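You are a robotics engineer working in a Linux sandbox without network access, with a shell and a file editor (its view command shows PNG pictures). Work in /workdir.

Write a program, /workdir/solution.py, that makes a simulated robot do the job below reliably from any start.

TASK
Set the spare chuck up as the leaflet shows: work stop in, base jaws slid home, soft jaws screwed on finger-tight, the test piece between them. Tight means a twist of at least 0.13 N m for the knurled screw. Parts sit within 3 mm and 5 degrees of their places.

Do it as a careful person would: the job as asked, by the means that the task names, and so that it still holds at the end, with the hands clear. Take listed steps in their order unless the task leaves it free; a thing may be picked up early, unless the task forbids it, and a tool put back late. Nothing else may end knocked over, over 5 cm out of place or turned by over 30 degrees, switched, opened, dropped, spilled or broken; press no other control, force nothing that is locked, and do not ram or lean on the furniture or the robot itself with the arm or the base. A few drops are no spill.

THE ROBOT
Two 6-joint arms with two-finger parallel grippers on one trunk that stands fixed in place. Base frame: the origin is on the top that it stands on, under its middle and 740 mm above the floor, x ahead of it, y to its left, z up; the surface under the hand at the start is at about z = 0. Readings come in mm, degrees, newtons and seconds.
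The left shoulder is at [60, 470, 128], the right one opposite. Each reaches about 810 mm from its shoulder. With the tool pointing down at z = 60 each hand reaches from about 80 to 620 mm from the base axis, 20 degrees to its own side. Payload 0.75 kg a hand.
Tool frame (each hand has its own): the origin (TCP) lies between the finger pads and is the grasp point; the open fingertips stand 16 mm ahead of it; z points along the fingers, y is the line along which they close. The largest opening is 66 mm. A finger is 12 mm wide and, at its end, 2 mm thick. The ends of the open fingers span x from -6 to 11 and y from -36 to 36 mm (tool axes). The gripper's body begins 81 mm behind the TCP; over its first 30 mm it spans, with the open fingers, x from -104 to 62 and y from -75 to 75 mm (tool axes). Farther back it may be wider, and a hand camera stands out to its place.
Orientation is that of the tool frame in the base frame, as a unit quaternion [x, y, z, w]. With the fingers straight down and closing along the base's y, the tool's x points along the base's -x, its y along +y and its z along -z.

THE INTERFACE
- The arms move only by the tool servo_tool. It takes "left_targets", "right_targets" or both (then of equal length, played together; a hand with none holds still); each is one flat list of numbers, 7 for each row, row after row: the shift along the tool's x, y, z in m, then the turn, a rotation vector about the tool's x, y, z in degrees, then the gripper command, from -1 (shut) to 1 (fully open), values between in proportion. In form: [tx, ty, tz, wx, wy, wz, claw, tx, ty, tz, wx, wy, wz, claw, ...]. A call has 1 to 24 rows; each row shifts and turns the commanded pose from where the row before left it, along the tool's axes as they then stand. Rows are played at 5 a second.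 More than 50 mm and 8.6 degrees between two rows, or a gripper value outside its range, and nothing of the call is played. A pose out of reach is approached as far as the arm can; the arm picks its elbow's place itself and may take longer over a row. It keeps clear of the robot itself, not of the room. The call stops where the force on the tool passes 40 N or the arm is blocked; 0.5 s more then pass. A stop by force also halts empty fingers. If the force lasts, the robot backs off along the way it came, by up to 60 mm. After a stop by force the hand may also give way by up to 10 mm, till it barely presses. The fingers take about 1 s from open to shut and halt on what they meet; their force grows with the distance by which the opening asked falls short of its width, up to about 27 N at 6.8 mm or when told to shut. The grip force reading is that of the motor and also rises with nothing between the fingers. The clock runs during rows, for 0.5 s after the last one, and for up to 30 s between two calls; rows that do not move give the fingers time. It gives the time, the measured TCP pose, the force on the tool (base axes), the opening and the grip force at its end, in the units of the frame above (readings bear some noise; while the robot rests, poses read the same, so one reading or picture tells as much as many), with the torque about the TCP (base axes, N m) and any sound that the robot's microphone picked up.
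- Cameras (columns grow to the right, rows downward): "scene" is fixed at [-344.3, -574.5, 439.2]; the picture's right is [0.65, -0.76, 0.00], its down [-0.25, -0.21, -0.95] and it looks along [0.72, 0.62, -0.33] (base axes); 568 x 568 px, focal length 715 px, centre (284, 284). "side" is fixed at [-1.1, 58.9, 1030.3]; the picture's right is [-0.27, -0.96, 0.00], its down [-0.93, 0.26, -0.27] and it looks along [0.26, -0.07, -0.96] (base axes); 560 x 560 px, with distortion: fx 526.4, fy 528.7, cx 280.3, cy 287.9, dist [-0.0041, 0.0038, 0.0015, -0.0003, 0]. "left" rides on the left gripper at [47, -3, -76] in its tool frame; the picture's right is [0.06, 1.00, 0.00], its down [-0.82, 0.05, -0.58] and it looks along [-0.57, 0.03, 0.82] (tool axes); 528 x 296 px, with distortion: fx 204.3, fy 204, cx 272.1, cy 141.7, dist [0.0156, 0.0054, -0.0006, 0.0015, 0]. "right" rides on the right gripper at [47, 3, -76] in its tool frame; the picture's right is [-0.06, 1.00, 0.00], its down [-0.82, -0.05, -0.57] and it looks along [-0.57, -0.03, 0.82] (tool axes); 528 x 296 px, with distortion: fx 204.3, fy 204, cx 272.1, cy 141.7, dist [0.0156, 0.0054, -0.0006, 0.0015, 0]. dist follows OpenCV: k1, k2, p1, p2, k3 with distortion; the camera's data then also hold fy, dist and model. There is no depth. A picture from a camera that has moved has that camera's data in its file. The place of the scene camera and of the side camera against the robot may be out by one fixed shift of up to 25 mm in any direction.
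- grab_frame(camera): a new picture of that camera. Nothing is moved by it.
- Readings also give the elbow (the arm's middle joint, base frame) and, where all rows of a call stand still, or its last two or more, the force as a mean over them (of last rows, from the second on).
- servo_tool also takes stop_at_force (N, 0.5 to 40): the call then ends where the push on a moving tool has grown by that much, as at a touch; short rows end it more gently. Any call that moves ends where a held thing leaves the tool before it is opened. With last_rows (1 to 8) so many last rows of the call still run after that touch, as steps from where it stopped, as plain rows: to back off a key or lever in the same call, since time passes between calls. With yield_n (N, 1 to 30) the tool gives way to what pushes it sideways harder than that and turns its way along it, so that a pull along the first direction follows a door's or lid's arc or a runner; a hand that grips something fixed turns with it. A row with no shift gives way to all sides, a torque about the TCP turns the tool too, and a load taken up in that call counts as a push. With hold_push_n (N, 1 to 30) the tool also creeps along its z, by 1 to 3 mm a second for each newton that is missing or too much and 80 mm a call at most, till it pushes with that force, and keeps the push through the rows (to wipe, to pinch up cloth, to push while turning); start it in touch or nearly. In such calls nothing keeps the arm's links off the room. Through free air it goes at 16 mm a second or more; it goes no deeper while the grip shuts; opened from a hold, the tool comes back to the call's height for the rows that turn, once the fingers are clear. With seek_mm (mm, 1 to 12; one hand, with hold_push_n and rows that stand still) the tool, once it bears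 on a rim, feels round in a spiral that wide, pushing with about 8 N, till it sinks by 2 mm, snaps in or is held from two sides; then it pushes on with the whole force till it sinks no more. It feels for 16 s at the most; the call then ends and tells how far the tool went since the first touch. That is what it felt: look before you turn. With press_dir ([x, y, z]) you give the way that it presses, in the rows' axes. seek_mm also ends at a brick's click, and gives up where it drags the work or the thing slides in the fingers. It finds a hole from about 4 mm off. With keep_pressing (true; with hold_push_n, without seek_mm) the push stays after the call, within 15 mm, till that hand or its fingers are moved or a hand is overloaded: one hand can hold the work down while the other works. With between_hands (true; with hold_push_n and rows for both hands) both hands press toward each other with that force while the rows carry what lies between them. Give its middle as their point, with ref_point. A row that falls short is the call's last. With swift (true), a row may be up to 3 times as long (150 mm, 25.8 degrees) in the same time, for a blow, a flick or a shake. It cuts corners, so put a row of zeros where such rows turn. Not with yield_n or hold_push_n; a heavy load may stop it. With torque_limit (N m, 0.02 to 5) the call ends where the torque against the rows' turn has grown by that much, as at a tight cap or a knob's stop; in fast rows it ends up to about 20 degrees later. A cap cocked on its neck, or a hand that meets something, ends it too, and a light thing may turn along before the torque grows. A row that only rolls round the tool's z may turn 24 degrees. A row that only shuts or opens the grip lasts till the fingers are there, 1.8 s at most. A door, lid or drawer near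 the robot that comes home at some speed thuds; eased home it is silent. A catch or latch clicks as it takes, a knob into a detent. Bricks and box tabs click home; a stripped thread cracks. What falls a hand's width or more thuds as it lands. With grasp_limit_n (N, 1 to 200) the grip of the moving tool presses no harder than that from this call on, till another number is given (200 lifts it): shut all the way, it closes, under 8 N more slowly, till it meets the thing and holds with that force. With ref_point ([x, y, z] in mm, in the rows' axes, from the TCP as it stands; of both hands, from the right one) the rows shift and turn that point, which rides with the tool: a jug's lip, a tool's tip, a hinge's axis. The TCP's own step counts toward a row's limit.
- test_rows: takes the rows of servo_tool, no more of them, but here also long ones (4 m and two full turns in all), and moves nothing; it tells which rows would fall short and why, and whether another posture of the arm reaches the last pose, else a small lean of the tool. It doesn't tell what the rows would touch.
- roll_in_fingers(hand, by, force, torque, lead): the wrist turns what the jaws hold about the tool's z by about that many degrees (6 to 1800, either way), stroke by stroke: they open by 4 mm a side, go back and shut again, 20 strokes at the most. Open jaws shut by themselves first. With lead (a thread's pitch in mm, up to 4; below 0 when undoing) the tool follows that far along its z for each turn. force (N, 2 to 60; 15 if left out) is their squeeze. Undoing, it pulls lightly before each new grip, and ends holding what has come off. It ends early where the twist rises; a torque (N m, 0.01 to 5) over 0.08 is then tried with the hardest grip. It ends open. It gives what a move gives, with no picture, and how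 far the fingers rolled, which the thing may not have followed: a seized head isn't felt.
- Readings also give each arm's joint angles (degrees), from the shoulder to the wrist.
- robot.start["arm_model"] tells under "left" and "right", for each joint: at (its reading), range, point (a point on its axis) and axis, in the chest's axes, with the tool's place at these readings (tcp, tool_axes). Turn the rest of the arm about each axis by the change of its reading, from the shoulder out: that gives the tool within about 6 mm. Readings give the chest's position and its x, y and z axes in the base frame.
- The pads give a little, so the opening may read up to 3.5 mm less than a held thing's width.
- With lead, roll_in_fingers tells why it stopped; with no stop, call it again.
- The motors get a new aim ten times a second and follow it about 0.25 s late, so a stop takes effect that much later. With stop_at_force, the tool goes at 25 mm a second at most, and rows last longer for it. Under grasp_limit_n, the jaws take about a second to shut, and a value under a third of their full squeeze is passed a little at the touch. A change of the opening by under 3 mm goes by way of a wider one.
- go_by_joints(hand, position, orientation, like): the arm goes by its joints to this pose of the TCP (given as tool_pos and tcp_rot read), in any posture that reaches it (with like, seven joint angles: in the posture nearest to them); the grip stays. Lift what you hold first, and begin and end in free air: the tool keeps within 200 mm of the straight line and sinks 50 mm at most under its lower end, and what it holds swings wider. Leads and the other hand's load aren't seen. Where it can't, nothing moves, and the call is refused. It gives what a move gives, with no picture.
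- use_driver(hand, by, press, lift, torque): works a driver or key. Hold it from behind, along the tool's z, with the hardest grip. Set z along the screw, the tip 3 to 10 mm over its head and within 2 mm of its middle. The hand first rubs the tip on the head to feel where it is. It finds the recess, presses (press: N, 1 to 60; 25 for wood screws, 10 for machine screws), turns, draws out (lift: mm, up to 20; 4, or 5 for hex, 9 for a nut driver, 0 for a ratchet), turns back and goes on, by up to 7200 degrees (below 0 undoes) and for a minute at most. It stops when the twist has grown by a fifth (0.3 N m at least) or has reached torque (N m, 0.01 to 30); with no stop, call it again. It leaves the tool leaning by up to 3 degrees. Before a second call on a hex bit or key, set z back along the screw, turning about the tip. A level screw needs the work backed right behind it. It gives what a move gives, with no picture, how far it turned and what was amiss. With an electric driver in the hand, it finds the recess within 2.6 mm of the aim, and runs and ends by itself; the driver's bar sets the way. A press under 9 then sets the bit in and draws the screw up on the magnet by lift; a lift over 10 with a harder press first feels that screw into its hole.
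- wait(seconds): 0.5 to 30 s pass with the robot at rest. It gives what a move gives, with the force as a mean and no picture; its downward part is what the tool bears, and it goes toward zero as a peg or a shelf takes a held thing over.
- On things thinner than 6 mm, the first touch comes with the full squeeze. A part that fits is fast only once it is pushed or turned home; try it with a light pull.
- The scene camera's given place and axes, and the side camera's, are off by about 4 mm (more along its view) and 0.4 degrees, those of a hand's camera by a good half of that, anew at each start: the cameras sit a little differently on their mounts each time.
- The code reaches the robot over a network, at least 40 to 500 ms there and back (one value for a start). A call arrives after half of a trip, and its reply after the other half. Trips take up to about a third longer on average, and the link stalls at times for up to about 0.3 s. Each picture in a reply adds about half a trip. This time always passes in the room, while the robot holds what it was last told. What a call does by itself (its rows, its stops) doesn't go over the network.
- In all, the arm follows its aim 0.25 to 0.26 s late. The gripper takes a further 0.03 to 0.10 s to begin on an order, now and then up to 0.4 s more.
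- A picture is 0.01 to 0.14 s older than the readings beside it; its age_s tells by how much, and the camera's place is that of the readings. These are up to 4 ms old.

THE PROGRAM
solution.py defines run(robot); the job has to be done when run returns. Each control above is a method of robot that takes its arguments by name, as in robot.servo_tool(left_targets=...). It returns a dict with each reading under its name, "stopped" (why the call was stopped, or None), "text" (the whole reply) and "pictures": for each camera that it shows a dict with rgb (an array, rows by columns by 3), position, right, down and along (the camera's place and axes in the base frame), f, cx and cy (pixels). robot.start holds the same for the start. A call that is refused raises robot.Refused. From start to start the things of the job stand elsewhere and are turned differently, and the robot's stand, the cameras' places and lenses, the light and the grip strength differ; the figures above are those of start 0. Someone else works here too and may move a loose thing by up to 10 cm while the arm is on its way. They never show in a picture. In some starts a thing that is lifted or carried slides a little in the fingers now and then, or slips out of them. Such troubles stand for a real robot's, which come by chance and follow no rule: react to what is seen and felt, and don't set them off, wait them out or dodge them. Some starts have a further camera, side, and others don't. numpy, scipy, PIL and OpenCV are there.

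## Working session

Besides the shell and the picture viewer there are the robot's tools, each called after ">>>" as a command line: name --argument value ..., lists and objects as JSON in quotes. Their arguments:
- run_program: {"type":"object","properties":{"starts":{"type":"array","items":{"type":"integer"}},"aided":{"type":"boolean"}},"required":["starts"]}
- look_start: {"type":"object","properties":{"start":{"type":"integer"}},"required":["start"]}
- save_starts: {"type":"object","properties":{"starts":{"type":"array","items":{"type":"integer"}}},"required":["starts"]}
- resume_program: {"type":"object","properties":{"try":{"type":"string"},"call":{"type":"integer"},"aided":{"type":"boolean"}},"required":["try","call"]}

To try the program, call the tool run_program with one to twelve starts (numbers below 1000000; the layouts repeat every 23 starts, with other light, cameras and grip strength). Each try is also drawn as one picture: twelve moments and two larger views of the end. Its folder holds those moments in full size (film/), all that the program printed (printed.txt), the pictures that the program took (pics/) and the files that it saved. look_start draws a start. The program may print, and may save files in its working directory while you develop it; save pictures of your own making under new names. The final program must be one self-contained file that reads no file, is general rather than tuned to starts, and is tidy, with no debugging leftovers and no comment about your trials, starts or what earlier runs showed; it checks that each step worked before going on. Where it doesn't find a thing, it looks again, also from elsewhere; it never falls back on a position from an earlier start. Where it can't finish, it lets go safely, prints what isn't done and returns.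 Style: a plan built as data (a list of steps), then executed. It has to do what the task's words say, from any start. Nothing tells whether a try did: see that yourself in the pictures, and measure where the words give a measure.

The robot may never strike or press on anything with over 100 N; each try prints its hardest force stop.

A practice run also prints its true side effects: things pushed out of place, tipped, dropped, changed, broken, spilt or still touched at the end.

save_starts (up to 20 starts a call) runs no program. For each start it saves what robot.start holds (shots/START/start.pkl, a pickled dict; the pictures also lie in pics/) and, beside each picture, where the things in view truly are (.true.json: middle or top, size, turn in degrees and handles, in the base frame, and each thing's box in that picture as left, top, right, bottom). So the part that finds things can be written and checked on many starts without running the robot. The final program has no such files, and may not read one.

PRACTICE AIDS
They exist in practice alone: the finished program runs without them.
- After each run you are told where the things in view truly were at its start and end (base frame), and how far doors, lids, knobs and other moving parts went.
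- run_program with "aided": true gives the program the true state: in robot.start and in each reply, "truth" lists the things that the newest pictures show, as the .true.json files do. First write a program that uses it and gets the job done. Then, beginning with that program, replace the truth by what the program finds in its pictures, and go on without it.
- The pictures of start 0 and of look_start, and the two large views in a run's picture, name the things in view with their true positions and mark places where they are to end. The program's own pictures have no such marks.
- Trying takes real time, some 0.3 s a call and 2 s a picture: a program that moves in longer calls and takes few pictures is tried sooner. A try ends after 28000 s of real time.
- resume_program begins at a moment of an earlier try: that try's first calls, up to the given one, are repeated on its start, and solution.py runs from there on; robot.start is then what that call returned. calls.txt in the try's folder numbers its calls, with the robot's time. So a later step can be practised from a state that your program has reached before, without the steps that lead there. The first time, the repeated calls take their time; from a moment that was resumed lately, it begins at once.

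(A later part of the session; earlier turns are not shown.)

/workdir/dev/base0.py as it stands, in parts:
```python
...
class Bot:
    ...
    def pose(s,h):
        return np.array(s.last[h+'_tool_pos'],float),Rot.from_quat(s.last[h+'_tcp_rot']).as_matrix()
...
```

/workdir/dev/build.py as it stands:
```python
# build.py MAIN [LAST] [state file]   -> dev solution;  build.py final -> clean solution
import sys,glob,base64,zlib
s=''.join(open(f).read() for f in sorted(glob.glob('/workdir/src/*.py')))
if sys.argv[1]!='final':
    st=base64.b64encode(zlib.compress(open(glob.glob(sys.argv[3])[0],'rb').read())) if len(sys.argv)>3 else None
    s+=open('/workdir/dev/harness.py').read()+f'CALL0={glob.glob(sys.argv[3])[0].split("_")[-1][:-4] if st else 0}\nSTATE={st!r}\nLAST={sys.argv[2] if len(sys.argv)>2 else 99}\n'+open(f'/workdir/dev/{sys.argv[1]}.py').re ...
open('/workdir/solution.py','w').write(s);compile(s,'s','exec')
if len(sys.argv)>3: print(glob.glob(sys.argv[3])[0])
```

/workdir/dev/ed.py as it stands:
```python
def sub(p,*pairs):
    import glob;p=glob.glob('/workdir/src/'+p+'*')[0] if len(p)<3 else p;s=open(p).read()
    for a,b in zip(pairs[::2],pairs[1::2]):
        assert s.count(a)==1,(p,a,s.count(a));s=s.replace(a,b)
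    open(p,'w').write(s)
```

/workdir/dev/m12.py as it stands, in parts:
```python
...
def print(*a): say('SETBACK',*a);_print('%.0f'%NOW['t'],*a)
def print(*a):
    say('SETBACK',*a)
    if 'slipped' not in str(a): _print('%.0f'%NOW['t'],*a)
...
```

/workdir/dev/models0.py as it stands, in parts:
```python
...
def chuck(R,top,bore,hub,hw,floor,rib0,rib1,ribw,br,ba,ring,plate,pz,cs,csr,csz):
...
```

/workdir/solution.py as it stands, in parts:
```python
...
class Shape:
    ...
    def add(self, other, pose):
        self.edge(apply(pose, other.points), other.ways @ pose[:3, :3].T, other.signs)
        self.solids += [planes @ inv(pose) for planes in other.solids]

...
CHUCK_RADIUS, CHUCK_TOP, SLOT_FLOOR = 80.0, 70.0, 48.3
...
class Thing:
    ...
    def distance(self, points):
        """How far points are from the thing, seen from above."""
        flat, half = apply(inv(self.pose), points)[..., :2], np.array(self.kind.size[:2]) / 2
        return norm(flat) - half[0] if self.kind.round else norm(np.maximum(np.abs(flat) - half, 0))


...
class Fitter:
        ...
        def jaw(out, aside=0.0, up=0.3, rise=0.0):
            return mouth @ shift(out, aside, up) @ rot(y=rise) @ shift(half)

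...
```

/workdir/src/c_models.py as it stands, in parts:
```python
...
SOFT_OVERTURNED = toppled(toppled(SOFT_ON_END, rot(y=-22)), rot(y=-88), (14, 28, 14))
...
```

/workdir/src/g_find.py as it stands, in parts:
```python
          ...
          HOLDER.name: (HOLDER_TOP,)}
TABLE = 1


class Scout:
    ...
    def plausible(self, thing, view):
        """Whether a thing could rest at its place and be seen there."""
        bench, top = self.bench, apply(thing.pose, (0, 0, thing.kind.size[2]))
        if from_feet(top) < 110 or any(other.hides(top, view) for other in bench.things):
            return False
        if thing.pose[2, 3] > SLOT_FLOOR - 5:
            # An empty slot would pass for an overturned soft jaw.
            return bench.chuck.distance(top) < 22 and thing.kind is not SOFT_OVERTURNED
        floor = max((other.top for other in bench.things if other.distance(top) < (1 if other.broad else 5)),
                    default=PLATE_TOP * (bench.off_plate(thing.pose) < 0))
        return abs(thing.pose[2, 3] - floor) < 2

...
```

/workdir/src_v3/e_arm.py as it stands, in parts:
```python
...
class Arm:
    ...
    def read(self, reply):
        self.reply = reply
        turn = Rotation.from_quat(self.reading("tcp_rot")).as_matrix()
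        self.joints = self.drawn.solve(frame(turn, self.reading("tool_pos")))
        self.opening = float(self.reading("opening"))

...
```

```bash
cd /workdir && cat > /tmp/e.py <<'EOF'
exec(open('dev/ed.py').read())
sub('g', 'TABLE = 1\n', '', ' * TABLE\n', '\n')
EOF
python3 /tmp/e.py; cat /tmp/o1 | tail -1; python3 dev/build.py final && awk 'length>120{print FILENAME": "FNR": "length}' solution.py; python3 - <<'EOF'
import ast,re,collections
s=open('/workdir/solution.py').read();t=ast.parse(s)
names=set()
for n in ast.walk(t):
    if isinstance(n,(ast.FunctionDef,ast.ClassDef)): names.add(n.name)
    if isinstance(n,ast.Name) and isinstance(n.ctx,ast.Store): names.add(n.id)
    if isinstance(n,ast.Attribute) and isinstance(n.ctx,ast.Store): names.add(n.attr)
    if isinstance(n,ast.alias): names.add(n.asname or n.name)
print([n for n in names if len(re.findall(r'\b'+n+r'\b',s))<2])
EOF
python3 -m pyflakes solution.py 2>&1 | head; cp solution.py final_v4.py; cat src/e_arm.py
```

```text
23 soft  z82 84s -0.07 SOFT_OVERTURNED | -0.04 T8 | -0.17 SOFT_OVERTURNED[190 118  29] | => ['SOFT_OVERTURNED e139']
[]
python3.13: No module named pyflakes


# ---------------------------------------------------------------- the arms

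SHOULDERS = {"left": (60, 470, 128), "right": (60, -470, 128)}
MOUNTS = {"left": shift(47.04, -2.85, -75.69) @ rot(-28.07, -26.44, 83.63),
          "right": shift(47.02, 2.94, -75.89) @ rot(-26.85, -28.52, 90.23)}
UPPER_ARM, FOREARM, HAND = np.array([59.55, 0, 300]), 300.0, 199.8
LINKS = [shift(), shift(), shift(*UPPER_ARM), shift(z=FOREARM), shift(), shift(z=HAND)]
AXES = (2, 1, 1, 2, 1, 2)
FOREARM_POINTS = grid((-32, 0, 32), (-32, 0, 32), range(90, 331, 30))
FOOT = column_shape((116, 90), (40, 150))  # the room about its own foot that an arm won't take its hand into
LOWEST, HIGHEST = np.array([[-150, -100, 12, -120, 10, -174], [150, 69, 170, 120, 125, 174]])
STIFFNESS = np.radians([170e3, 400e3, 640e3, 90e3, 150e3, 50e3])  # N mm for each degree
LEARNING = np.array([0.1, 0.5, 0.25, 0.1, 0.1, 0.1])
BUILD_DOUBT = spread(25, 25, 10, 0.7, 0.7, 2, 0.5, 1.5, 1.5, 3, 3, 3, 0.5, 0.3, 0.7, 0.2, 0.2, 0.2)
MOUNT_DOUBT = spread(3, 3, 3, 0.2, 0.2, 0.2)
ROW_SHIFT, ROW_TURN, ROW_ROLL, ROWS = 45.0, 8.2, 23.0, 24
WIDEST = 66.0


class Linkage:
    """An arm's geometry, with errors in its foot, joints and camera that sightings of the chuck bring out."""

    def __init__(self, side, reserve):
        self.foot, self.mount = shift(*SHOULDERS[side]), MOUNTS[side]
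        self.reach = norm(UPPER_ARM) + FOREARM - reserve
        self.errors, self.doubt, self.trim = np.zeros(18), BUILD_DOUBT, np.eye(4)
        self.sightings = []

    def frames(self, joints):
        """The poses of the foot, the six joints (the last of which is the tool) and the camera."""
        poses = [self.trim @ nudged(self.foot, self.errors[:6])]
        for link, axis, angle in zip(LINKS, AXES, joints + self.errors[6:12]):
            poses.append(poses[-1] @ link @ rot(*angle * np.eye(3)[axis]))
        return poses + [nudged(poses[-1], self.errors[12:]) @ self.mount]

    def tool(self, joints):
        return self.frames(joints)[-2]

    def solve(self, tool):
        """The joints for a pose; where it is too far off, the tool leans to get there."""
        tool = inv(self.trim @ nudged(self.foot, self.errors[:6])) @ tool
        place, upper = tool[:3, 3], norm(UPPER_ARM)
        lean = max(0.0, arccos(tool[:3, 2] @ unit(place)) - corner(norm(place), HAND, self.reach))
        tool = rot(*lean * unit(np.cross(tool[:3, 2], place))) @ tool
        wrist = place - HAND * tool[:3, 2]
        span, crook = min(norm(wrist), self.reach), arccos(UPPER_ARM[2] / upper)
        shoulder = arccos(unit(wrist)[2]) - corner(upper, span, FOREARM) - crook
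        elbow = 180 - corner(upper, FOREARM, span) + crook
        rest = inv(rot(z=bearing(wrist)) @ rot(y=shoulder + elbow)) @ tool
        joints = (bearing(wrist), shoulder, elbow,
                  bearing(rest[:2, 2]), arccos(rest[2, 2]), bearing((-rest[2, 0], rest[2, 1])))
        return wrapped(joints - self.errors[6:12])

    def wrist(self, tool):
        """Where the wrist is at this pose, from the shoulder."""
        return apply(inv(self.trim @ nudged(self.foot, self.errors[:6])) @ tool, (0, 0, -HAND))

    def slack(self, tool):
        """How much farther the wrist could be stretched out from this pose."""
        return self.reach - norm(self.wrist(tool))

    def slopes(self, joints, pose):
        """How a pose that rides with the camera moves with each of the errors."""
        poses = self.frames(joints)
        return np.column_stack([carried(poses[0], pose)]
                               + [carried(joint, pose)[:, 3 + axis] for joint, axis in zip(poses[1:], AXES)]
                               + [carried(poses[-2], pose)])

    def doubt_at(self, joints, pose):
        slopes = self.slopes(joints, pose)
        return slopes @ self.doubt @ slopes.T + spread(0.6, 0.6, 0.6, 0.15, 0.15, 0.15)

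    def learn(self, joints, fit, chuck):
        """Take in that the camera, at these joints, saw the chuck as the fit says."""
        weight = np.linalg.solve(np.eye(6) + fit.known @ spread(0.25, 0.25, 0.3, 0.08, 0.08, 0.08), fit.known)
        self.sightings.append((joints, fit.pose, weight))
        self.trim = np.eye(4)
        for _ in range(4 if len(self.sightings) < 8 else 1):
            known = np.linalg.inv(BUILD_DOUBT)
            pull = -known @ self.errors
            for angles, seen, weight in self.sightings:
                seems = self.frames(angles)[-1] @ seen
                slopes, miss = self.slopes(angles, seems), gap(seems, chuck)
                known += slopes.T @ weight @ slopes
                pull += slopes.T @ weight @ miss
            self.doubt = np.linalg.inv(known)
            self.errors = self.errors + self.doubt @ pull
        self.trim = chuck @ inv(self.frames(joints)[-1] @ fit.pose)


class Arm:
    """Moves one arm in the room's frame, making up for the sag and friction of its joints."""

    def __init__(self, robot, side):
        self.robot, self.side = robot, side
        self.drawn, self.built = Linkage(side, 0), Linkage(side, 3.3)
        self.aim, self.claw, self.sag = None, 1.0, np.zeros(6)
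        self.held = self.grasp = self.width = self.halt = None
        self.mount_gaps, self.load_seen = [], False
        self.read(robot.start)
        self.bias = self.tool_behind(View(robot.start["pictures"][side]))[:3, 3] - self.reading("tool_pos")

    def reading(self, name):
        return np.array(self.reply[f"{self.side}_{name}"], float)

    def read(self, reply):
        self.reply = reply
        turn = Rotation.from_quat(self.reading("tcp_rot")).as_matrix()
        self.joints = self.drawn.solve(frame(turn, self.reading("tool_pos")))
        self.opening = float(self.reading("opening"))

    @property
    def tool(self):
        return self.built.tool(self.joints)

    @property
    def load(self):
        return self.tool @ self.grasp

    def grips(self):
        return -4.5 < self.opening - self.width < 2

    def body(self, tool, opening):
        """Points all over the hand and the forearm, with the tool at this pose."""
        forearm = self.built.frames(self.built.solve(tool))[3]
        return np.vstack([apply(tool, hand_points(round(opening))), apply(forearm, FOREARM_POINTS)])

    def bulk(self, tool):
        """The same with the fingers as they are, and their load."""
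        load = [apply(tool @ self.grasp, corners(self.held.kind))] if self.held else []
        return np.vstack([self.body(tool, self.opening), *load])

    def foot_room(self, tool, opening=WIDEST):
        """How far the hand, at this pose, stays from the arm's own foot."""
        tool = inv(shift(*SHOULDERS[self.side][:2])) @ self.drawn.tool(self.built.solve(tool))
        return FOOT.clearance(apply(tool, hand_points(round(opening))))

    def leeway(self, tool):
        """How many degrees the joints are from their ends at this pose."""
        joints = self.built.solve(tool)
        return np.minimum(joints - LOWEST, HIGHEST - joints).min()

    def tool_behind(self, view):
        return view.pose @ inv(self.drawn.mount)

    def picture(self):
        """A new view from the hand's camera, with the fingers masked out."""
        view = View(self.robot.grab_frame(camera=self.side)["pictures"][self.side])
        self.joints = self.drawn.solve(shift(*-self.bias) @ self.tool_behind(view))
        if len(self.mount_gaps) < 5 and self.opening > WIDEST - 2:
            self.find_mount(view)
        view.mask_fingers(inv(self.built.mount), self.opening)
        view.pose = self.built.frames(self.joints)[-1]
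        return view

    def find_mount(self, view):
        """Tell from the outline of the open fingers where the camera truly sits."""
        drawn, fingers = inv(self.drawn.mount), fingers_shape(WIDEST)
        fit = best_of(view.fit(fingers, drawn, MOUNT_DOUBT, drawn @ shift(*offset), reaches=(7, 5, 3, 2, 1.5))
                      for offset in grid((-4.5, -1.5, 1.5, 4.5), (-3, 0, 3), (-5, 0, 5)))
        if fit.share > 0.5:
            self.mount_gaps.append(gap(drawn, fit.pose))
            self.built.mount = inv(nudged(drawn, np.median(self.mount_gaps, 0)))

    def droop(self, joints):
        """By how much the joints hang behind their aim, and how far friction holds them either side of that."""
        out = norm((self.drawn.tool(joints) - self.drawn.foot)[:2, 3])
        return (self.sag + (0, -0.003 * out, -0.3, 0, 0, 0),
                np.array([0.16, 0.3 + 0.0018 * out, 0.35, 0.17, 0.24, 0.2]))

    def take_aim(self):
        """Rows count from the commanded pose: make that a known one, where the arm stands."""
        aim = np.clip(self.joints + self.droop(self.joints)[0], LOWEST, HIGHEST)
        pose = self.drawn.tool(aim)
        try:
            self.read(self.robot.go_by_joints(hand=self.side, position=pose[:3, 3].tolist(),
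                                              orientation=Rotation.from_matrix(pose[:3, :3]).as_quat().tolist()))
        except self.robot.Refused:
            pass
        self.aim = aim

    def play(self, aims, rest=0, **options):
        """Send the aim through these joints; tells whether it got to their end."""
        rows, pose = [], self.drawn.tool(self.aim)
        for aim in np.clip(aims, LOWEST, HIGHEST):
            while True:
                ahead = aim
                while (size := row_size(step := gap(pose, self.drawn.tool(ahead)))) > 1:
                    ahead = self.aim + (ahead - self.aim) / (size + 0.02)
                rows.append(np.round([*step[:3] / 1000, *step[3:], self.claw], 8))
                pose, self.aim = nudged(pose, step), ahead
                if ahead is aim:
                    break
        rows += [[0] * 6 + [self.claw]] * rest
        astray = False
        for first in range(0, len(rows), ROWS):
            targets = {f"{self.side}_targets": np.ravel(rows[first:first + ROWS]).tolist()}
            try:
                self.read(self.robot.servo_tool(**targets, **options))
            except self.robot.Refused as refusal:
                self.take_aim()
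                raise Setback(f"a move was refused: {refusal}") from refusal
            self.halt = self.reply["stopped"]
            astray |= "out of reach" in self.reply["text"]
            if self.halt or astray:
                self.take_aim()
            if self.held and not self.grips():
                raise Setback(f"the {self.held.kind.name} has slipped from the fingers")
            if self.halt:
                return False
        return True

    def follow(self, path, **options):
        """Lead the joints along a path, each ahead of its friction."""
        aims, way = [], np.zeros(6)
        for before, joints in zip([self.joints, *path], path):
            way = np.clip(way + (joints - before) / 0.1, -1, 1)
            droop, friction = self.droop(joints)
            aims.append(joints + droop + way * friction)
        return self.play(aims, **options)

    def pushing(self, tool, force):
        """The joints to ask for so that the tool, at this pose, pushes with the force."""
        joints = self.built.solve(tool)
        levers = np.degrees(self.built.slopes(joints, frame(place=tool[:3, 3]))[:3, 6:12])
        return joints + np.asarray(force, float) @ levers / STIFFNESS

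    def line(self, goal, pace, force=(0, 0, 0)):
        """Joints along the straight way to a pose, pace mm apart."""
        start = self.tool
        step = gap(start, goal)
        count = int(max(norm(step[:3]) / pace, norm(step[3:]) / 6)) + 1
        return [self.pushing(nudged(start, step * (k + 1) / count), force) for k in range(count)]

    def run(self, path):
        """Follow a path through free air."""
        if not self.follow(path, rest=1):
            raise Setback(f"the {self.side} arm was stopped: {self.halt}")
        self.sag += LEARNING * np.clip(np.clip(path[-1], LOWEST, HIGHEST) - self.joints, -1, 1)

    def move(self, goal, pace=12.0):
        self.run(self.line(goal, pace))

    def settle(self, goal, across, upright, pace=7.0):
        """Move until the tool stands within so many mm of the goal, across and in height."""
        for _ in range(4):
            miss = (goal - self.tool)[:3, 3]
            if norm(miss[:2]) < across and abs(miss[2]) < upright and norm(gap(self.tool, goal)[3:]) < 1:
                break
            self.move(goal, pace)
            if norm((goal - self.tool)[:3, 3]) > 14:
                raise Setback(f"something is in the way of the {self.side} hand")

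    def ease(self):
        """Stop pressing on whatever the hand touches."""
        self.follow([self.joints])

    def press(self, goal, force=(0, 0, 0), pace=2.0, **options):
        """Move toward a pose that something may stand in the way of."""
        return self.follow(self.line(goal, pace, force), rest=1, **options)

    def stir(self, goal, force, offsets):
        """Keep pressing toward a pose while sliding through small offsets from it."""
        return self.follow([self.pushing(shift(*offset) @ goal, force + 1.5 * unit(offset))
                            for offset in [*offsets, np.zeros(3)]], rest=1)

    def roll(self, angle, pace=ROW_ROLL, **options):
        """Turn the last joint alone, pace degrees in each row."""
        turns = np.linspace(0, angle, int(abs(angle) / pace) + 2)[1:]
        return abs(angle) < 1 or self.play(self.aim + turns[:, None] * np.eye(6)[5], **options)

    def part_fingers(self, opening):
        """Ask for an opening from the next move on."""
        self.claw = 2 * opening / WIDEST - 1

    def grip(self, opening):
        self.part_fingers(opening)
        self.play([self.aim])

    def shut_on(self, width):
        self.grip(0)
        self.width = width
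        if not self.grips():
            raise Setback("the fingers didn't shut on the part")


def row_size(step):
    if norm(step[:5]) < 1e-8:
        return abs(step[5]) / ROW_ROLL
    return max(norm(step[:3]) / ROW_SHIFT, norm(step[3:]) / ROW_TURN)


def arccos(value):
    return float(np.degrees(np.arccos(np.clip(value, -1, 1))))


def corner(a, b, opposite):
    """The angle between the sides a and b of a triangle."""
    return arccos((a * a + b * b - opposite * opposite) / (2 * a * b))
```

```bash
cd /workdir && cat > /tmp/e.py <<'EOF'
exec(open('dev/ed.py').read())
sub('g', '''        if thing.pose[2, 3] > SLOT_FLOOR - 5:
            # An empty slot would pass for an overturned soft jaw.
            return bench.chuck.distance(top) < 22 and thing.kind is not SOFT_OVERTURNED
''', '''        if thing.kind is SOFT_OVERTURNED and bench.chuck.distance(top) < 22:
            return False  # an empty slot would pass for one
        if thing.pose[2, 3] > SLOT_FLOOR - 5:
            return bench.chuck.distance(top) < 22
''')
EOF
python3 /tmp/e.py; python3 dev/build.py final && cp solution.py final_v4.py
```

```text
(no output)
```

>>> run_program --starts '[99,100]'

```text
start 99: the program ran to its end; ended at 1017 s after 600 calls; force stops 0; side effects: none; picture: runs/038_start99/film.png
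truly, at the start (base frame, mm): work stop middle [411.0, 146.0, 17.0], turned -127.0 degrees; base jaw middle [299.0, 159.0, 21.0], turned 164.0 degrees; soft jaw middle [279.0, -169.0, 15.0], turned -65.0 degrees; base jaw middle [148.0, 221.0, 21.0], turned -144.0 degrees; soft jaw middle [168.0, -152.0, 15.0], turned -15.0 degrees; base jaw middle [340.0, 238.0, 21.0], turned 38.0 degrees; soft jaw middle [206.0, -290.0, 15.0], turned -18.0 degrees; test piece middle [433.0, 324.0, 24.0], turned -100.0 degrees; knurled screw middle [386.0, -160.0, 25.0], turned -81.0 degrees; knurled screw middle [394.0, -209.0, 25.0], turned -81.0 degrees; knurled screw middle [401.0, -259.0, 25.0], turned -81.0 degrees; screw holder middle [394.0, -209.0, 12.0], turned -81.0 degrees; g clamp middle [595.0, 440.0, 13.0], turned -80.0 degrees; parts bin middle [535.0, -490.0, 63.0], turned -90.0 degrees; leaflet middle [569.0, 0.0, 133.0], turned -90.0 degrees
truly, at the end (base frame, mm): work stop middle [285.0, 0.0, 69.0], turned -124.0 degrees; base jaw middle [224.0, 0.0, 69.0], turned 179.0 degrees; soft jaw middle [227.0, 0.0, 97.0], turned 179.0 degrees; base jaw middle [315.0, -52.0, 69.0], turned -61.0 degrees; soft jaw middle [314.0, 50.0, 97.0], turned 59.0 degrees; base jaw middle [316.0, 52.0, 69.0], turned 60.0 degrees; soft jaw middle [314.0, -50.0, 97.0], turned -61.0 degrees; test piece middle [284.0, 0.0, 110.0], turned -136.0 degrees; knurled screw middle [221.0, 0.0, 97.0], turned -15.0 degrees; knurled screw middle [317.0, 55.0, 97.0], turned 167.0 degrees; knurled screw middle [317.0, -55.0, 97.0], turned 45.0 degrees; screw holder middle [392.0, -210.0, 12.0], turned -81.0 degrees; parts bin middle [535.0, -490.0, 63.0], turned -90.0 degrees; g clamp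 middle [595.0, 440.0, 13.0], turned -80.0 degrees
put a soft jaw on (slot 3): the soft jaw isn't where it was
The chuck is set up.

start 100: the program ran to its end; ended at 1043 s after 587 calls; force stops 0; side effects: none; picture: runs/038_start100/film.png
truly, at the start (base frame, mm): work stop middle [442.0, 285.0, 17.0], turned -98.0 degrees; base jaw middle [247.0, 270.0, 21.0], turned 164.0 degrees; soft jaw middle [241.0, -76.0, 15.0], turned 7.0 degrees; base jaw middle [335.0, 316.0, 21.0], turned -151.0 degrees; soft jaw middle [351.0, -67.0, 15.0], turned -33.0 degrees; base jaw middle [241.0, 429.0, 21.0], turned 172.0 degrees; soft jaw middle [279.0, -157.0, 15.0], turned -25.0 degrees; test piece middle [455.0, 400.0, 24.0], turned -66.0 degrees; knurled screw middle [426.0, -142.0, 25.0], turned -82.0 degrees; knurled screw middle [433.0, -192.0, 25.0], turned -82.0 degrees; knurled screw middle [439.0, -241.0, 25.0], turned -82.0 degrees; leaflet middle [595.0, 77.0, 133.0], turned -86.0 degrees; screw holder middle [433.0, -192.0, 12.0], turned -82.0 degrees; parts bin middle [585.0, -390.0, 63.0], turned -90.0 degrees
truly, at the end (base frame, mm): work stop middle [335.0, 100.0, 69.0], turned -98.0 degrees; base jaw middle [274.0, 100.0, 69.0], turned -179.0 degrees; soft jaw middle [364.0, 150.0, 97.0], turned 59.0 degrees; base jaw middle [365.0, 153.0, 69.0], turned 60.0 degrees; soft jaw middle [277.0, 100.0, 97.0], turned -179.0 degrees; base jaw middle [365.0, 48.0, 69.0], turned -61.0 degrees; soft jaw middle [364.0, 50.0, 97.0], turned -61.0 degrees; test piece middle [335.0, 100.0, 110.0], turned -112.0 degrees; knurled screw middle [271.0, 100.0, 97.0], turned -162.0 degrees; knurled screw middle [367.0, 155.0,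 97.0], turned 179.0 degrees; knurled screw middle [366.0, 45.0, 97.0], turned -136.0 degrees; screw holder middle [432.0, -192.0, 12.0], turned -82.0 degrees; parts bin middle [585.0, -390.0, 63.0], turned -90.0 degrees
The chuck is set up.
```

>>> run_program --starts '[101,102,103,104,105,106,107,108,109,110]'

```text
start 101: the program ran to its end; ended at 983 s after 568 calls; force stops 0; side effects: none; picture: runs/039_start101/film.png
truly, at the start (base frame, mm): work stop middle [316.0, 112.0, 17.0], turned -83.0 degrees; base jaw middle [80.0, 88.0, 21.0], turned -169.0 degrees; soft jaw middle [73.0, -219.0, 15.0], turned -15.0 degrees; base jaw middle [233.0, 170.0, 21.0], turned 177.0 degrees; soft jaw middle [185.0, -233.0, 15.0], turned 130.0 degrees; base jaw middle [209.0, 222.0, 21.0], turned -175.0 degrees; soft jaw middle [142.0, -314.0, 15.0], turned 27.0 degrees; test piece middle [339.0, 289.0, 24.0], turned 112.0 degrees; knurled screw middle [300.0, -270.0, 25.0], turned -100.0 degrees; knurled screw middle [291.0, -319.0, 25.0], turned -100.0 degrees; knurled screw middle [282.0, -368.0, 25.0], turned -100.0 degrees; g clamp middle [495.0, 390.0, 13.0], turned -80.0 degrees; screw holder middle [291.0, -319.0, 12.0], turned -100.0 degrees; leaflet middle [461.0, -42.0, 133.0], turned -89.0 degrees; parts bin middle [435.0, -540.0, 63.0], turned -90.0 degrees
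truly, at the end (base frame, mm): work stop middle [185.0, -49.0, 69.0], turned -83.0 degrees; base jaw middle [124.0, -50.0, 69.0], turned 180.0 degrees; soft jaw middle [214.0, 0.0, 97.0], turned 59.0 degrees; base jaw middle [215.0, 2.0, 69.0], turned 59.0 degrees; soft jaw middle [126.0, -50.0, 97.0], turned 180.0 degrees; base jaw middle [215.0, -102.0, 69.0], turned -61.0 degrees; soft jaw middle [214.0, -100.0, 97.0], turned -61.0 degrees; test piece middle [184.0, -50.0, 110.0], turned 22.0 degrees; knurled screw middle [121.0, -50.0, 97.0], turned -119.0 degrees; knurled screw middle [217.0, 5.0, 97.0], turned 156.0 degrees; knurled screw middle [217.0, -105.0, 97.0], turned 28.0 degrees; screw holder middle [291.0, -319.0, 12.0], turned -100.0 degrees; parts bin middle [435.0, -540.0, 63.0], turned -90.0 degrees; g clamp middle [495.0, 390.0, 13.0], turned -80.0 degrees; leaflet middle [461.0, -42.0, 133.0], turned -89.0 degrees
The chuck is set up.

start 102: the program ran to its end; ended at 1132 s after 631 calls; force stops 0; side effects: none; picture: runs/039_start102/film.png
truly, at the start (base frame, mm): work stop middle [411.0, 259.0, 17.0], turned -71.0 degrees; base jaw middle [302.0, 215.0, 21.0], turned 25.0 degrees; soft jaw middle [289.0, -122.0, 15.0], turned -22.0 degrees; base jaw middle [229.0, 241.0, 21.0], turned 84.0 degrees; soft jaw middle [368.0, -188.0, 15.0], turned 15.0 degrees; base jaw middle [260.0, 366.0, 21.0], turned -164.0 degrees; soft jaw middle [427.0, -263.0, 15.0], turned 10.0 degrees; test piece middle [510.0, 346.0, 24.0], turned -62.0 degrees; knurled screw middle [483.0, -85.0, 25.0], turned -89.0 degrees; knurled screw middle [483.0, -135.0, 25.0], turned -89.0 degrees; knurled screw middle [484.0,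 -185.0, 25.0], turned -89.0 degrees; leaflet middle [619.0, 50.0, 133.0], turned -90.0 degrees; screw holder middle [483.0, -135.0, 12.0], turned -89.0 degrees
truly, at the end (base frame, mm): work stop middle [335.0, 50.0, 69.0], turned -72.0 degrees; base jaw middle [273.0, 50.0, 69.0], turned -180.0 degrees; soft jaw middle [276.0, 50.0, 97.0], turned 180.0 degrees; base jaw middle [365.0, 102.0, 69.0], turned 59.0 degrees; soft jaw middle [364.0, 100.0, 97.0], turned 58.0 degrees; base jaw middle [365.0, -3.0, 69.0], turned -61.0 degrees; soft jaw middle [364.0, 0.0, 97.0], turned -62.0 degrees; test piece middle [334.0, 50.0, 110.0], turned -90.0 degrees; knurled screw middle [270.0, 50.0, 97.0], turned 119.0 degrees; knurled screw middle [367.0, 105.0, 97.0], turned 176.0 degrees; knurled screw middle [367.0, -5.0, 97.0], turned -173.0 degrees; parts bin middle [585.0, -440.0, 63.0], turned -90.0 degrees; screw holder middle [483.0, -135.0, 12.0], turned -89.0 degrees; g clamp middle [645.0, 490.0, 13.0], turned -80.0 degrees
bring the jaw up to the test piece (slot 3): the fingers didn't shut on the part
The chuck is set up.

start 103: the program ran to its end; ended at 1177 s after 570 calls; force stops 0; side effects: none; picture: runs/039_start103/film.png
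truly, at the start (base frame, mm): work stop middle [384.0, 143.0, 17.0], turned -94.0 degrees; base jaw middle [173.0, 171.0, 21.0], turned 173.0 degrees; soft jaw middle [280.0, -163.0, 15.0], turned 31.0 degrees; base jaw middle [344.0, 224.0, 21.0], turned -119.0 degrees; soft jaw middle [309.0, -243.0, 15.0], turned -12.0 degrees; base jaw middle [224.0, 227.0, 21.0], turned -171.0 degrees; soft jaw middle [212.0, -263.0, 15.0], turned -9.0 degrees; test piece middle [476.0, 294.0, 24.0], turned -110.0 degrees; knurled screw middle [392.0, -212.0, 25.0], turned -74.0 degrees; knurled screw middle [406.0, -260.0, 25.0], turned -74.0 degrees; knurled screw middle [419.0, -308.0, 25.0], turned -74.0 degrees; screw holder middle [406.0, -260.0, 12.0], turned -74.0 degrees; parts bin middle [535.0, -490.0, 63.0], turned -90.0 degrees; g clamp middle [595.0, 440.0, 13.0], turned -80.0 degrees; leaflet middle [565.0, -88.0, 133.0], turned -90.0 degrees
truly, at the end (base frame, mm): work stop middle [285.0, 0.0, 69.0], turned -102.0 degrees; base jaw middle [224.0, 0.0, 69.0], turned 180.0 degrees; soft jaw middle [227.0, 0.0, 97.0], turned 180.0 degrees; base jaw middle [316.0, 53.0, 69.0], turned 60.0 degrees; soft jaw middle [314.0, 50.0, 97.0], turned 60.0 degrees; base jaw middle [316.0, -53.0, 69.0], turned -60.0 degrees; soft jaw middle [314.0, -50.0, 97.0], turned -61.0 degrees; test piece middle [285.0, 0.0, 110.0], turned -138.0 degrees; knurled screw middle [221.0, 0.0, 97.0], turned 159.0 degrees; knurled screw middle [317.0, 55.0, 97.0], turned -174.0 degrees; knurled screw middle [317.0, -55.0, 97.0], turned 67.0 degrees; screw holder middle [405.0, -260.0, 12.0], turned -74.0 degrees; parts bin middle [535.0, -490.0, 63.0], turned -90.0 degrees; g clamp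 middle [595.0, 440.0, 13.0], turned -80.0 degrees; leaflet middle [565.0, -88.0, 133.0], turned -90.0 degrees
The chuck is set up.

start 104: the program ran to its end; ended at 996 s after 572 calls; force stops 0; side effects: none; picture: runs/039_start104/film.png
truly, at the start (base frame, mm): work stop middle [369.0, 236.0, 17.0], turned -80.0 degrees; base jaw middle [189.0, 204.0, 21.0], turned -178.0 degrees; soft jaw middle [161.0, -118.0, 15.0], turned 15.0 degrees; base jaw middle [309.0, 312.0, 21.0], turned -146.0 degrees; soft jaw middle [137.0, -196.0, 15.0], turned 4.0 degrees; base jaw middle [182.0, 334.0, 21.0], turned 84.0 degrees; soft jaw middle [224.0, -234.0, 15.0], turned 27.0 degrees; test piece middle [350.0, 387.0, 24.0], turned 83.0 degrees; knurled screw middle [371.0, -114.0, 25.0], turned -125.0 degrees; knurled screw middle [342.0, -155.0, 25.0], turned -125.0 degrees; knurled screw middle [313.0, -196.0, 25.0], turned -125.0 degrees; screw holder middle [342.0, -155.0, 12.0], turned -125.0 degrees; leaflet middle [519.0, 50.0, 133.0], turned -90.0 degrees; parts bin middle [485.0, -440.0, 63.0], turned -90.0 degrees
truly, at the end (base frame, mm): work stop middle [235.0, 50.0, 69.0], turned -86.0 degrees; base jaw middle [174.0, 50.0, 69.0], turned 179.0 degrees; soft jaw middle [176.0, 50.0, 97.0], turned 179.0 degrees; base jaw middle [265.0, 102.0, 69.0], turned 59.0 degrees; soft jaw middle [264.0, 100.0, 97.0], turned 58.0 degrees; base jaw middle [265.0, -2.0, 69.0], turned -60.0 degrees; soft jaw middle [264.0, -1.0, 97.0], turned -61.0 degrees; test piece middle [235.0, 50.0, 110.0], turned 38.0 degrees; knurled screw middle [171.0, 50.0, 97.0], turned -138.0 degrees; knurled screw middle [267.0, 105.0, 97.0],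 turned 117.0 degrees; knurled screw middle [267.0, -5.0, 97.0], turned 7.0 degrees; parts bin middle [485.0, -440.0, 63.0], turned -90.0 degrees; screw holder middle [342.0, -155.0, 12.0], turned -125.0 degrees; g clamp middle [545.0, 490.0, 13.0], turned -80.0 degrees; leaflet middle [519.0, 50.0, 133.0], turned -90.0 degrees
The chuck is set up.

start 105: the program ran to its end; ended at 1127 s after 624 calls; force stops 0; side effects: none; picture: runs/039_start105/film.png
truly, at the start (base frame, mm): work stop middle [416.0, 255.0, 17.0], turned 153.0 degrees; base jaw middle [188.0, 292.0, 21.0], turned -146.0 degrees; soft jaw middle [175.0, -67.0, 15.0], turned 171.0 degrees; base jaw middle [376.0, 341.0, 21.0], turned 72.0 degrees; soft jaw middle [159.0, -144.0, 15.0], turned 38.0 degrees; base jaw middle [250.0, 421.0, 21.0], turned -175.0 degrees; soft jaw middle [232.0, -194.0, 15.0], turned -68.0 degrees; test piece middle [388.0, 430.0, 24.0], turned -101.0 degrees; knurled screw middle [362.0, -148.0, 25.0], turned -73.0 degrees; knurled screw middle [376.0, -195.0, 25.0], turned -73.0 degrees; knurled screw middle [391.0, -243.0, 25.0], turned -73.0 degrees; leaflet middle [566.0, 90.0, 133.0], turned -90.0 degrees; screw holder middle [376.0, -195.0, 12.0], turned -73.0 degrees; parts bin middle [535.0, -390.0, 63.0], turned -90.0 degrees
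truly, at the end (base frame, mm): work stop middle [285.0, 100.0, 69.0], turned 138.0 degrees; base jaw middle [224.0, 100.0, 69.0], turned 180.0 degrees; soft jaw middle [226.0, 100.0, 97.0], turned 180.0 degrees; base jaw middle [315.0, 152.0, 69.0], turned 59.0 degrees; soft jaw middle [314.0, 150.0, 97.0], turned 59.0 degrees; base jaw middle [315.0, 47.0, 69.0], turned -61.0 degrees; soft jaw middle [314.0, 49.0, 97.0], turned -61.0 degrees; test piece middle [284.0, 100.0, 110.0], turned -143.0 degrees; knurled screw middle [221.0, 100.0, 97.0], turned -148.0 degrees; knurled screw middle [317.0, 155.0, 97.0], turned -150.0 degrees; knurled screw middle [317.0, 45.0, 97.0], turned -164.0 degrees; screw holder middle [376.0, -195.0, 12.0], turned -73.0 degrees; parts bin middle [535.0, -390.0, 63.0], turned -90.0 degrees; g clamp middle [595.0, 540.0, 13.0], turned -80.0 degrees; leaflet middle [566.0, 90.0, 133.0], turned -90.0 degrees
slide a base jaw home (slot 3): the base jaw has slipped from the fingers
The chuck is set up.

start 106: the program ran to its end; ended at 1089 s after 620 calls; force stops 0; side effects: none; picture: runs/039_start106/film.png
truly, at the start (base frame, mm): work stop middle [333.0, 206.0, 17.0], turned -95.0 degrees; base jaw middle [190.0, 227.0, 21.0], turned -138.0 degrees; soft jaw middle [219.0, -108.0, 15.0], turned 26.0 degrees; base jaw middle [278.0, 305.0, 21.0], turned -176.0 degrees; soft jaw middle [134.0, -114.0, 15.0], turned -13.0 degrees; base jaw middle [175.0, 329.0, 21.0], turned -157.0 degrees; soft jaw middle [217.0, -198.0, 15.0], turned -120.0 degrees; test piece middle [421.0, 326.0, 24.0], turned 23.0 degrees; knurled screw middle [309.0, -123.0, 25.0], turned -74.0 degrees; knurled screw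 middle [323.0, -171.0, 25.0], turned -74.0 degrees; knurled screw middle [337.0, -219.0, 25.0], turned -74.0 degrees; leaflet middle [514.0, 37.0, 133.0], turned -92.0 degrees; screw holder middle [323.0, -171.0, 12.0], turned -74.0 degrees; parts bin middle [485.0, -440.0, 63.0], turned -90.0 degrees
truly, at the end (base frame, mm): work stop middle [235.0, 50.0, 69.0], turned -99.0 degrees; base jaw middle [174.0, 50.0, 69.0], turned 180.0 degrees; soft jaw middle [177.0, 50.0, 97.0], turned 180.0 degrees; base jaw middle [265.0, 102.0, 69.0], turned 59.0 degrees; soft jaw middle [264.0, 100.0, 97.0], turned 59.0 degrees; base jaw middle [266.0, -3.0, 69.0], turned -60.0 degrees; soft jaw middle [264.0, -1.0, 97.0], turned -60.0 degrees; test piece middle [235.0, 50.0, 110.0], turned -10.0 degrees; knurled screw middle [171.0, 50.0, 97.0], turned 166.0 degrees; knurled screw middle [267.0, 105.0, 97.0], turned -116.0 degrees; knurled screw middle [267.0, -5.0, 97.0], turned 48.0 degrees; parts bin middle [485.0, -440.0, 63.0], turned -90.0 degrees; screw holder middle [321.0, -173.0, 12.0], turned -73.0 degrees; g clamp middle [545.0, 490.0, 13.0], turned -80.0 degrees
The chuck is set up.

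start 107: the program ran to its end; ended at 1224 s after 639 calls; force stops 0; side effects: none; picture: runs/039_start107/film.png
truly, at the start (base frame, mm): work stop middle [316.0, 294.0, 17.0], turned -65.0 degrees; base jaw middle [327.0, 198.0, 21.0], turned -53.0 degrees; soft jaw middle [133.0, -138.0, 15.0], turned 146.0 degrees; base jaw middle [132.0, 266.0, 21.0], turned 116.0 degrees; soft jaw middle [126.0, -69.0, 15.0], turned -27.0 degrees; base jaw middle [343.0, 363.0, 21.0], turned 163.0 degrees; soft jaw middle [128.0, -246.0, 15.0], turned 26.0 degrees; test piece middle [426.0, 325.0, 24.0], turned -177.0 degrees; knurled screw middle [324.0, -156.0, 25.0], turned -80.0 degrees; knurled screw middle [333.0, -205.0, 25.0], turned -80.0 degrees; knurled screw middle [341.0, -255.0, 25.0], turned -80.0 degrees; leaflet middle [493.0, 70.0, 133.0], turned -90.0 degrees; screw holder middle [333.0, -205.0, 12.0], turned -80.0 degrees; parts bin middle [485.0, -440.0, 63.0], turned -90.0 degrees
truly, at the end (base frame, mm): work stop middle [235.0, 50.0, 69.0], turned -64.0 degrees; base jaw middle [174.0, 50.0, 69.0], turned 180.0 degrees; soft jaw middle [264.0, 100.0, 97.0], turned 58.0 degrees; base jaw middle [265.0, 102.0, 69.0], turned 59.0 degrees; soft jaw middle [177.0, 50.0, 97.0], turned 180.0 degrees; base jaw middle [266.0, -2.0, 69.0], turned -60.0 degrees; soft jaw middle [264.0, 0.0, 97.0], turned -60.0 degrees; test piece middle [235.0, 50.0, 110.0], turned 90.0 degrees; knurled screw middle [171.0, 50.0, 97.0], turned 149.0 degrees; knurled screw middle [267.0, 105.0, 97.0], turned -136.0 degrees; knurled screw middle [267.0, -5.0, 97.0], turned 48.0 degrees; screw holder middle [331.0, -206.0, 12.0], turned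 -80.0 degrees; parts bin middle [485.0, -440.0, 63.0], turned -90.0 degrees; g clamp middle [545.0, 490.0, 13.0], turned -80.0 degrees; leaflet middle [493.0, 70.0, 133.0], turned -90.0 degrees
slide a base jaw home (slot 3): the base jaw has slipped from the fingers
put a soft jaw on (slot 3): the soft jaw has slipped from the fingers
put a soft jaw on (slot 3): the soft jaw has slipped from the fingers
The chuck is set up.

start 108: the program ran to its end; ended at 990 s after 583 calls; force stops 0; side effects: none; picture: runs/039_start108/film.png
truly, at the start (base frame, mm): work stop middle [422.0, 237.0, 17.0], turned 128.0 degrees; base jaw middle [254.0, 213.0, 21.0], turned 149.0 degrees; soft jaw middle [201.0, -163.0, 15.0], turned 178.0 degrees; base jaw middle [289.0, 274.0, 21.0], turned -160.0 degrees; soft jaw middle [301.0, -136.0, 15.0], turned -150.0 degrees; base jaw middle [285.0, 365.0, 21.0], turned -175.0 degrees; soft jaw middle [256.0, -275.0, 15.0], turned -3.0 degrees; test piece middle [436.0, 336.0, 24.0], turned -79.0 degrees; knurled screw middle [379.0, -114.0, 25.0], turned -64.0 degrees; knurled screw middle [402.0, -159.0, 25.0], turned -64.0 degrees; knurled screw middle [424.0, -204.0, 25.0], turned -64.0 degrees; screw holder middle [402.0, -159.0, 12.0], turned -64.0 degrees; leaflet middle [569.0, 50.0, 133.0], turned -90.0 degrees; parts bin middle [535.0, -440.0, 63.0], turned -90.0 degrees
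truly, at the end (base frame, mm): work stop middle [285.0, 51.0, 69.0], turned 128.0 degrees; base jaw middle [224.0, 50.0, 69.0], turned -180.0 degrees; soft jaw middle [314.0, 100.0, 97.0], turned 58.0 degrees; base jaw middle [315.0, 102.0, 69.0], turned 59.0 degrees; soft jaw middle [226.0, 50.0, 97.0], turned -180.0 degrees; base jaw middle [315.0, -2.0, 69.0], turned -61.0 degrees; soft jaw middle [314.0, 0.0, 97.0], turned -61.0 degrees; test piece middle [284.0, 50.0, 110.0], turned -109.0 degrees; knurled screw middle [221.0, 50.0, 97.0], turned 14.0 degrees; knurled screw middle [317.0, 105.0, 97.0], turned -152.0 degrees; knurled screw middle [317.0, -5.0, 97.0], turned 73.0 degrees; parts bin middle [535.0, -440.0, 63.0], turned -90.0 degrees; screw holder middle [401.0, -159.0, 12.0], turned -63.0 degrees; g clamp middle [595.0, 490.0, 13.0], turned -80.0 degrees
The chuck is set up.

start 109: the program ran to its end; ended at 1247 s after 601 calls; force stops 0; side effects: none; picture: runs/039_start109/film.png
truly, at the start (base frame, mm): work stop middle [472.0, 256.0, 17.0], turned 170.0 degrees; base jaw middle [215.0, 279.0, 21.0], turned 153.0 degrees; soft jaw middle [285.0, -86.0, 15.0], turned 75.0 degrees; base jaw middle [334.0, 285.0, 21.0], turned -150.0 degrees; soft jaw middle [347.0, -133.0, 15.0], turned -60.0 degrees; base jaw middle [329.0, 352.0, 21.0], turned -24.0 degrees; soft jaw middle [230.0, -181.0, 15.0], turned 11.0 degrees; test piece middle [493.0, 441.0, 24.0], turned -114.0 degrees; knurled screw middle [418.0, -83.0, 25.0], turned -68.0 degrees; knurled screw middle [437.0, -129.0, 25.0], turned -68.0 degrees; knurled screw middle [456.0, -175.0, 25.0], turned -68.0 degrees; screw holder middle [437.0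, -129.0, 12.0], turned -68.0 degrees; leaflet middle [619.0, 100.0, 133.0], turned -90.0 degrees; parts bin middle [585.0, -390.0, 63.0], turned -90.0 degrees
truly, at the end (base frame, mm): work stop middle [334.0, 100.0, 69.0], turned 170.0 degrees; base jaw middle [365.0, 153.0, 69.0], turned 59.0 degrees; soft jaw middle [276.0, 100.0, 97.0], turned 180.0 degrees; base jaw middle [273.0, 100.0, 69.0], turned -180.0 degrees; soft jaw middle [364.0, 151.0, 97.0], turned 59.0 degrees; base jaw middle [365.0, 48.0, 69.0], turned -61.0 degrees; soft jaw middle [364.0, 50.0, 97.0], turned -61.0 degrees; test piece middle [334.0, 101.0, 110.0], turned -158.0 degrees; knurled screw middle [270.0, 100.0, 97.0], turned -147.0 degrees; knurled screw middle [367.0, 155.0, 97.0], turned 31.0 degrees; knurled screw middle [366.0, 45.0, 97.0], turned -119.0 degrees; parts bin middle [585.0, -390.0, 63.0], turned -90.0 degrees; screw holder middle [436.0, -129.0, 12.0], turned -69.0 degrees
The chuck is set up.

start 110: the program ran to its end; ended at 1048 s after 635 calls; force stops 0; side effects: none; picture: runs/039_start110/film.png
truly, at the start (base frame, mm): work stop middle [316.0, 266.0, 17.0], turned 106.0 degrees; base jaw middle [169.0, 192.0, 21.0], turned -169.0 degrees; soft jaw middle [154.0, -145.0, 15.0], turned 1.0 degrees; base jaw middle [117.0, 262.0, 21.0], turned 147.0 degrees; soft jaw middle [139.0, -207.0, 15.0], turned -164.0 degrees; base jaw middle [234.0, 282.0, 21.0], turned 164.0 degrees; soft jaw middle [240.0, -143.0, 15.0], turned -38.0 degrees; test piece middle [380.0, 345.0, 24.0], turned -69.0 degrees; knurled screw middle [325.0, -180.0, 25.0], turned -82.0 degrees; knurled screw middle [332.0, -230.0, 25.0], turned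 -82.0 degrees; knurled screw middle [340.0, -279.0, 25.0], turned -82.0 degrees; screw holder middle [332.0, -230.0, 12.0], turned -82.0 degrees; leaflet middle [508.0, 27.0, 133.0], turned -86.0 degrees; parts bin middle [485.0, -440.0, 63.0], turned -90.0 degrees
truly, at the end (base frame, mm): work stop middle [235.0, 50.0, 69.0], turned 107.0 degrees; base jaw middle [175.0, 50.0, 69.0], turned 180.0 degrees; soft jaw middle [265.0, 100.0, 97.0], turned 59.0 degrees; base jaw middle [266.0, -2.0, 69.0], turned -60.0 degrees; soft jaw middle [264.0, 0.0, 97.0], turned -60.0 degrees; base jaw middle [266.0, 103.0, 69.0], turned 59.0 degrees; soft jaw middle [177.0, 50.0, 97.0], turned 179.0 degrees; test piece middle [236.0, 50.0, 110.0], turned -103.0 degrees; knurled screw middle [172.0, 50.0, 97.0], turned -16.0 degrees; knurled screw middle [267.0, 105.0, 97.0], turned -152.0 degrees; knurled screw middle [267.0, -5.0, 97.0], turned 49.0 degrees; screw holder middle [331.0, -231.0, 12.0], turned -81.0 degrees; parts bin middle [485.0, -440.0, 63.0], turned -90.0 degrees; g clamp middle [545.0, 490.0, 13.0], turned -80.0 degrees
The chuck is set up.
```

View /workdir/runs/039_start102/film.png

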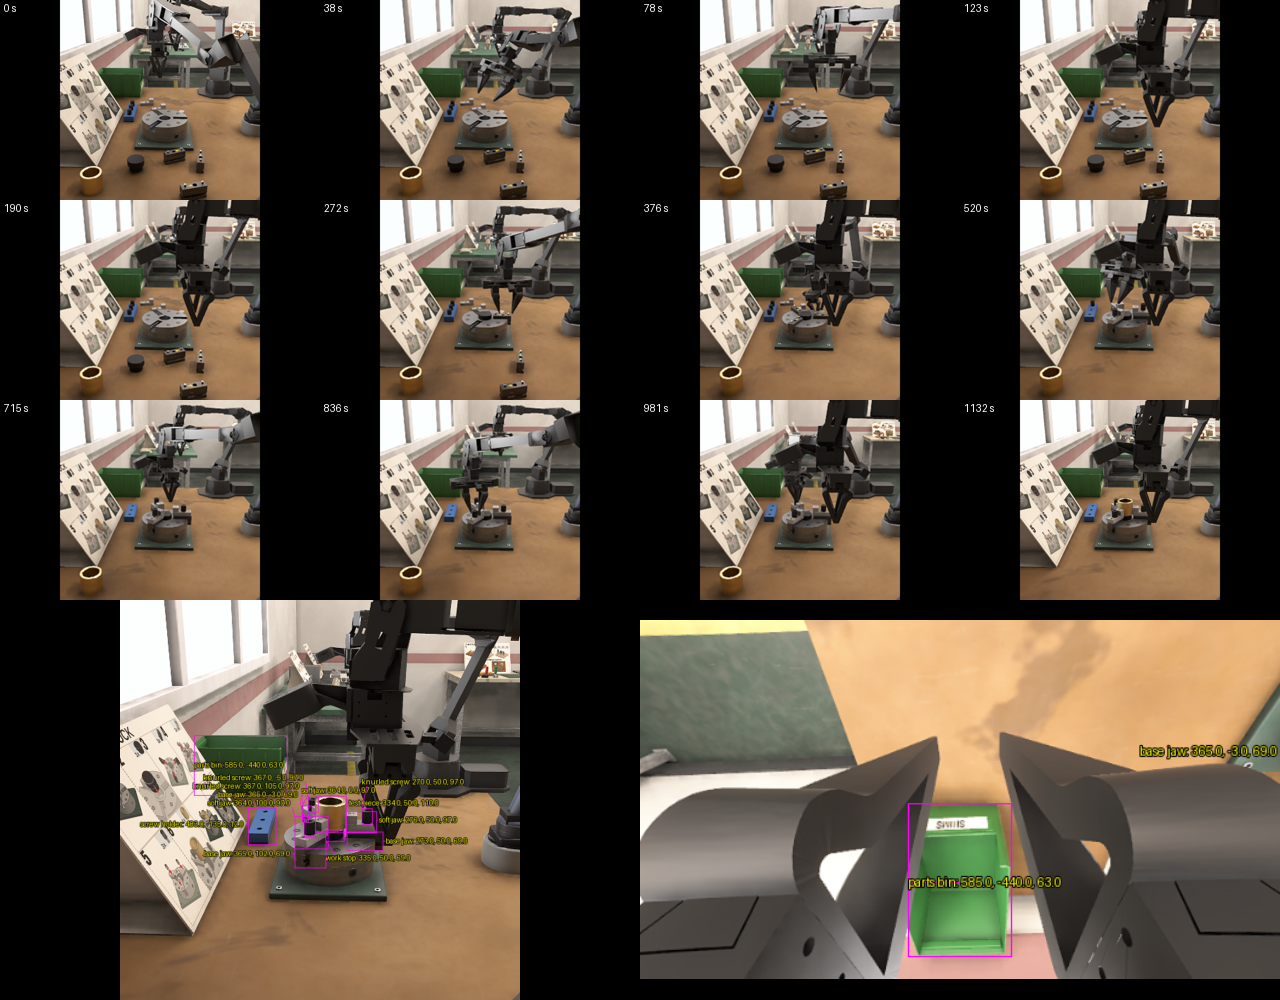

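```bash
cd /workdir; cmp solution.py final_v4.py && echo same; ls runs/039_start102 | head; tail -32 runs/039_start102/calls.txt | cut -c1-230
```

```text
same
calls.txt
film
film.png
pics
printed.txt
solution.py
600 1090.3 s servo_tool
601 1091.3 s servo_tool
602 1092.6 s servo_tool
603 1094.2 s servo_tool
604 1094.3 s grab_frame
605 1098.2 s servo_tool
606 1103.2 s servo_tool
607 1103.3 s grab_frame
608 1104.5 s servo_tool
609 1105.8 s servo_tool
610 1106.8 s servo_tool
611 1107.9 s servo_tool
612 1108.9 s servo_tool
613 1110.0 s servo_tool
614 1111.6 s servo_tool
615 1111.7 s grab_frame
616 1113.2 s servo_tool
617 1114.3 s servo_tool
618 1115.5 s servo_tool
619 1116.5 s servo_tool
620 1117.6 s servo_tool
621 1118.6 s servo_tool
622 1119.8 s servo_tool
623 1120.9 s servo_tool
624 1121.9 s servo_tool
625 1123.0 s servo_tool
626 1123.8 s servo_tool
627 1124.8 s servo_tool
628 1126.1 s servo_tool
629 1127.5 s servo_tool
630 1127.7 s grab_frame
631 1132.4 s servo_tool
```

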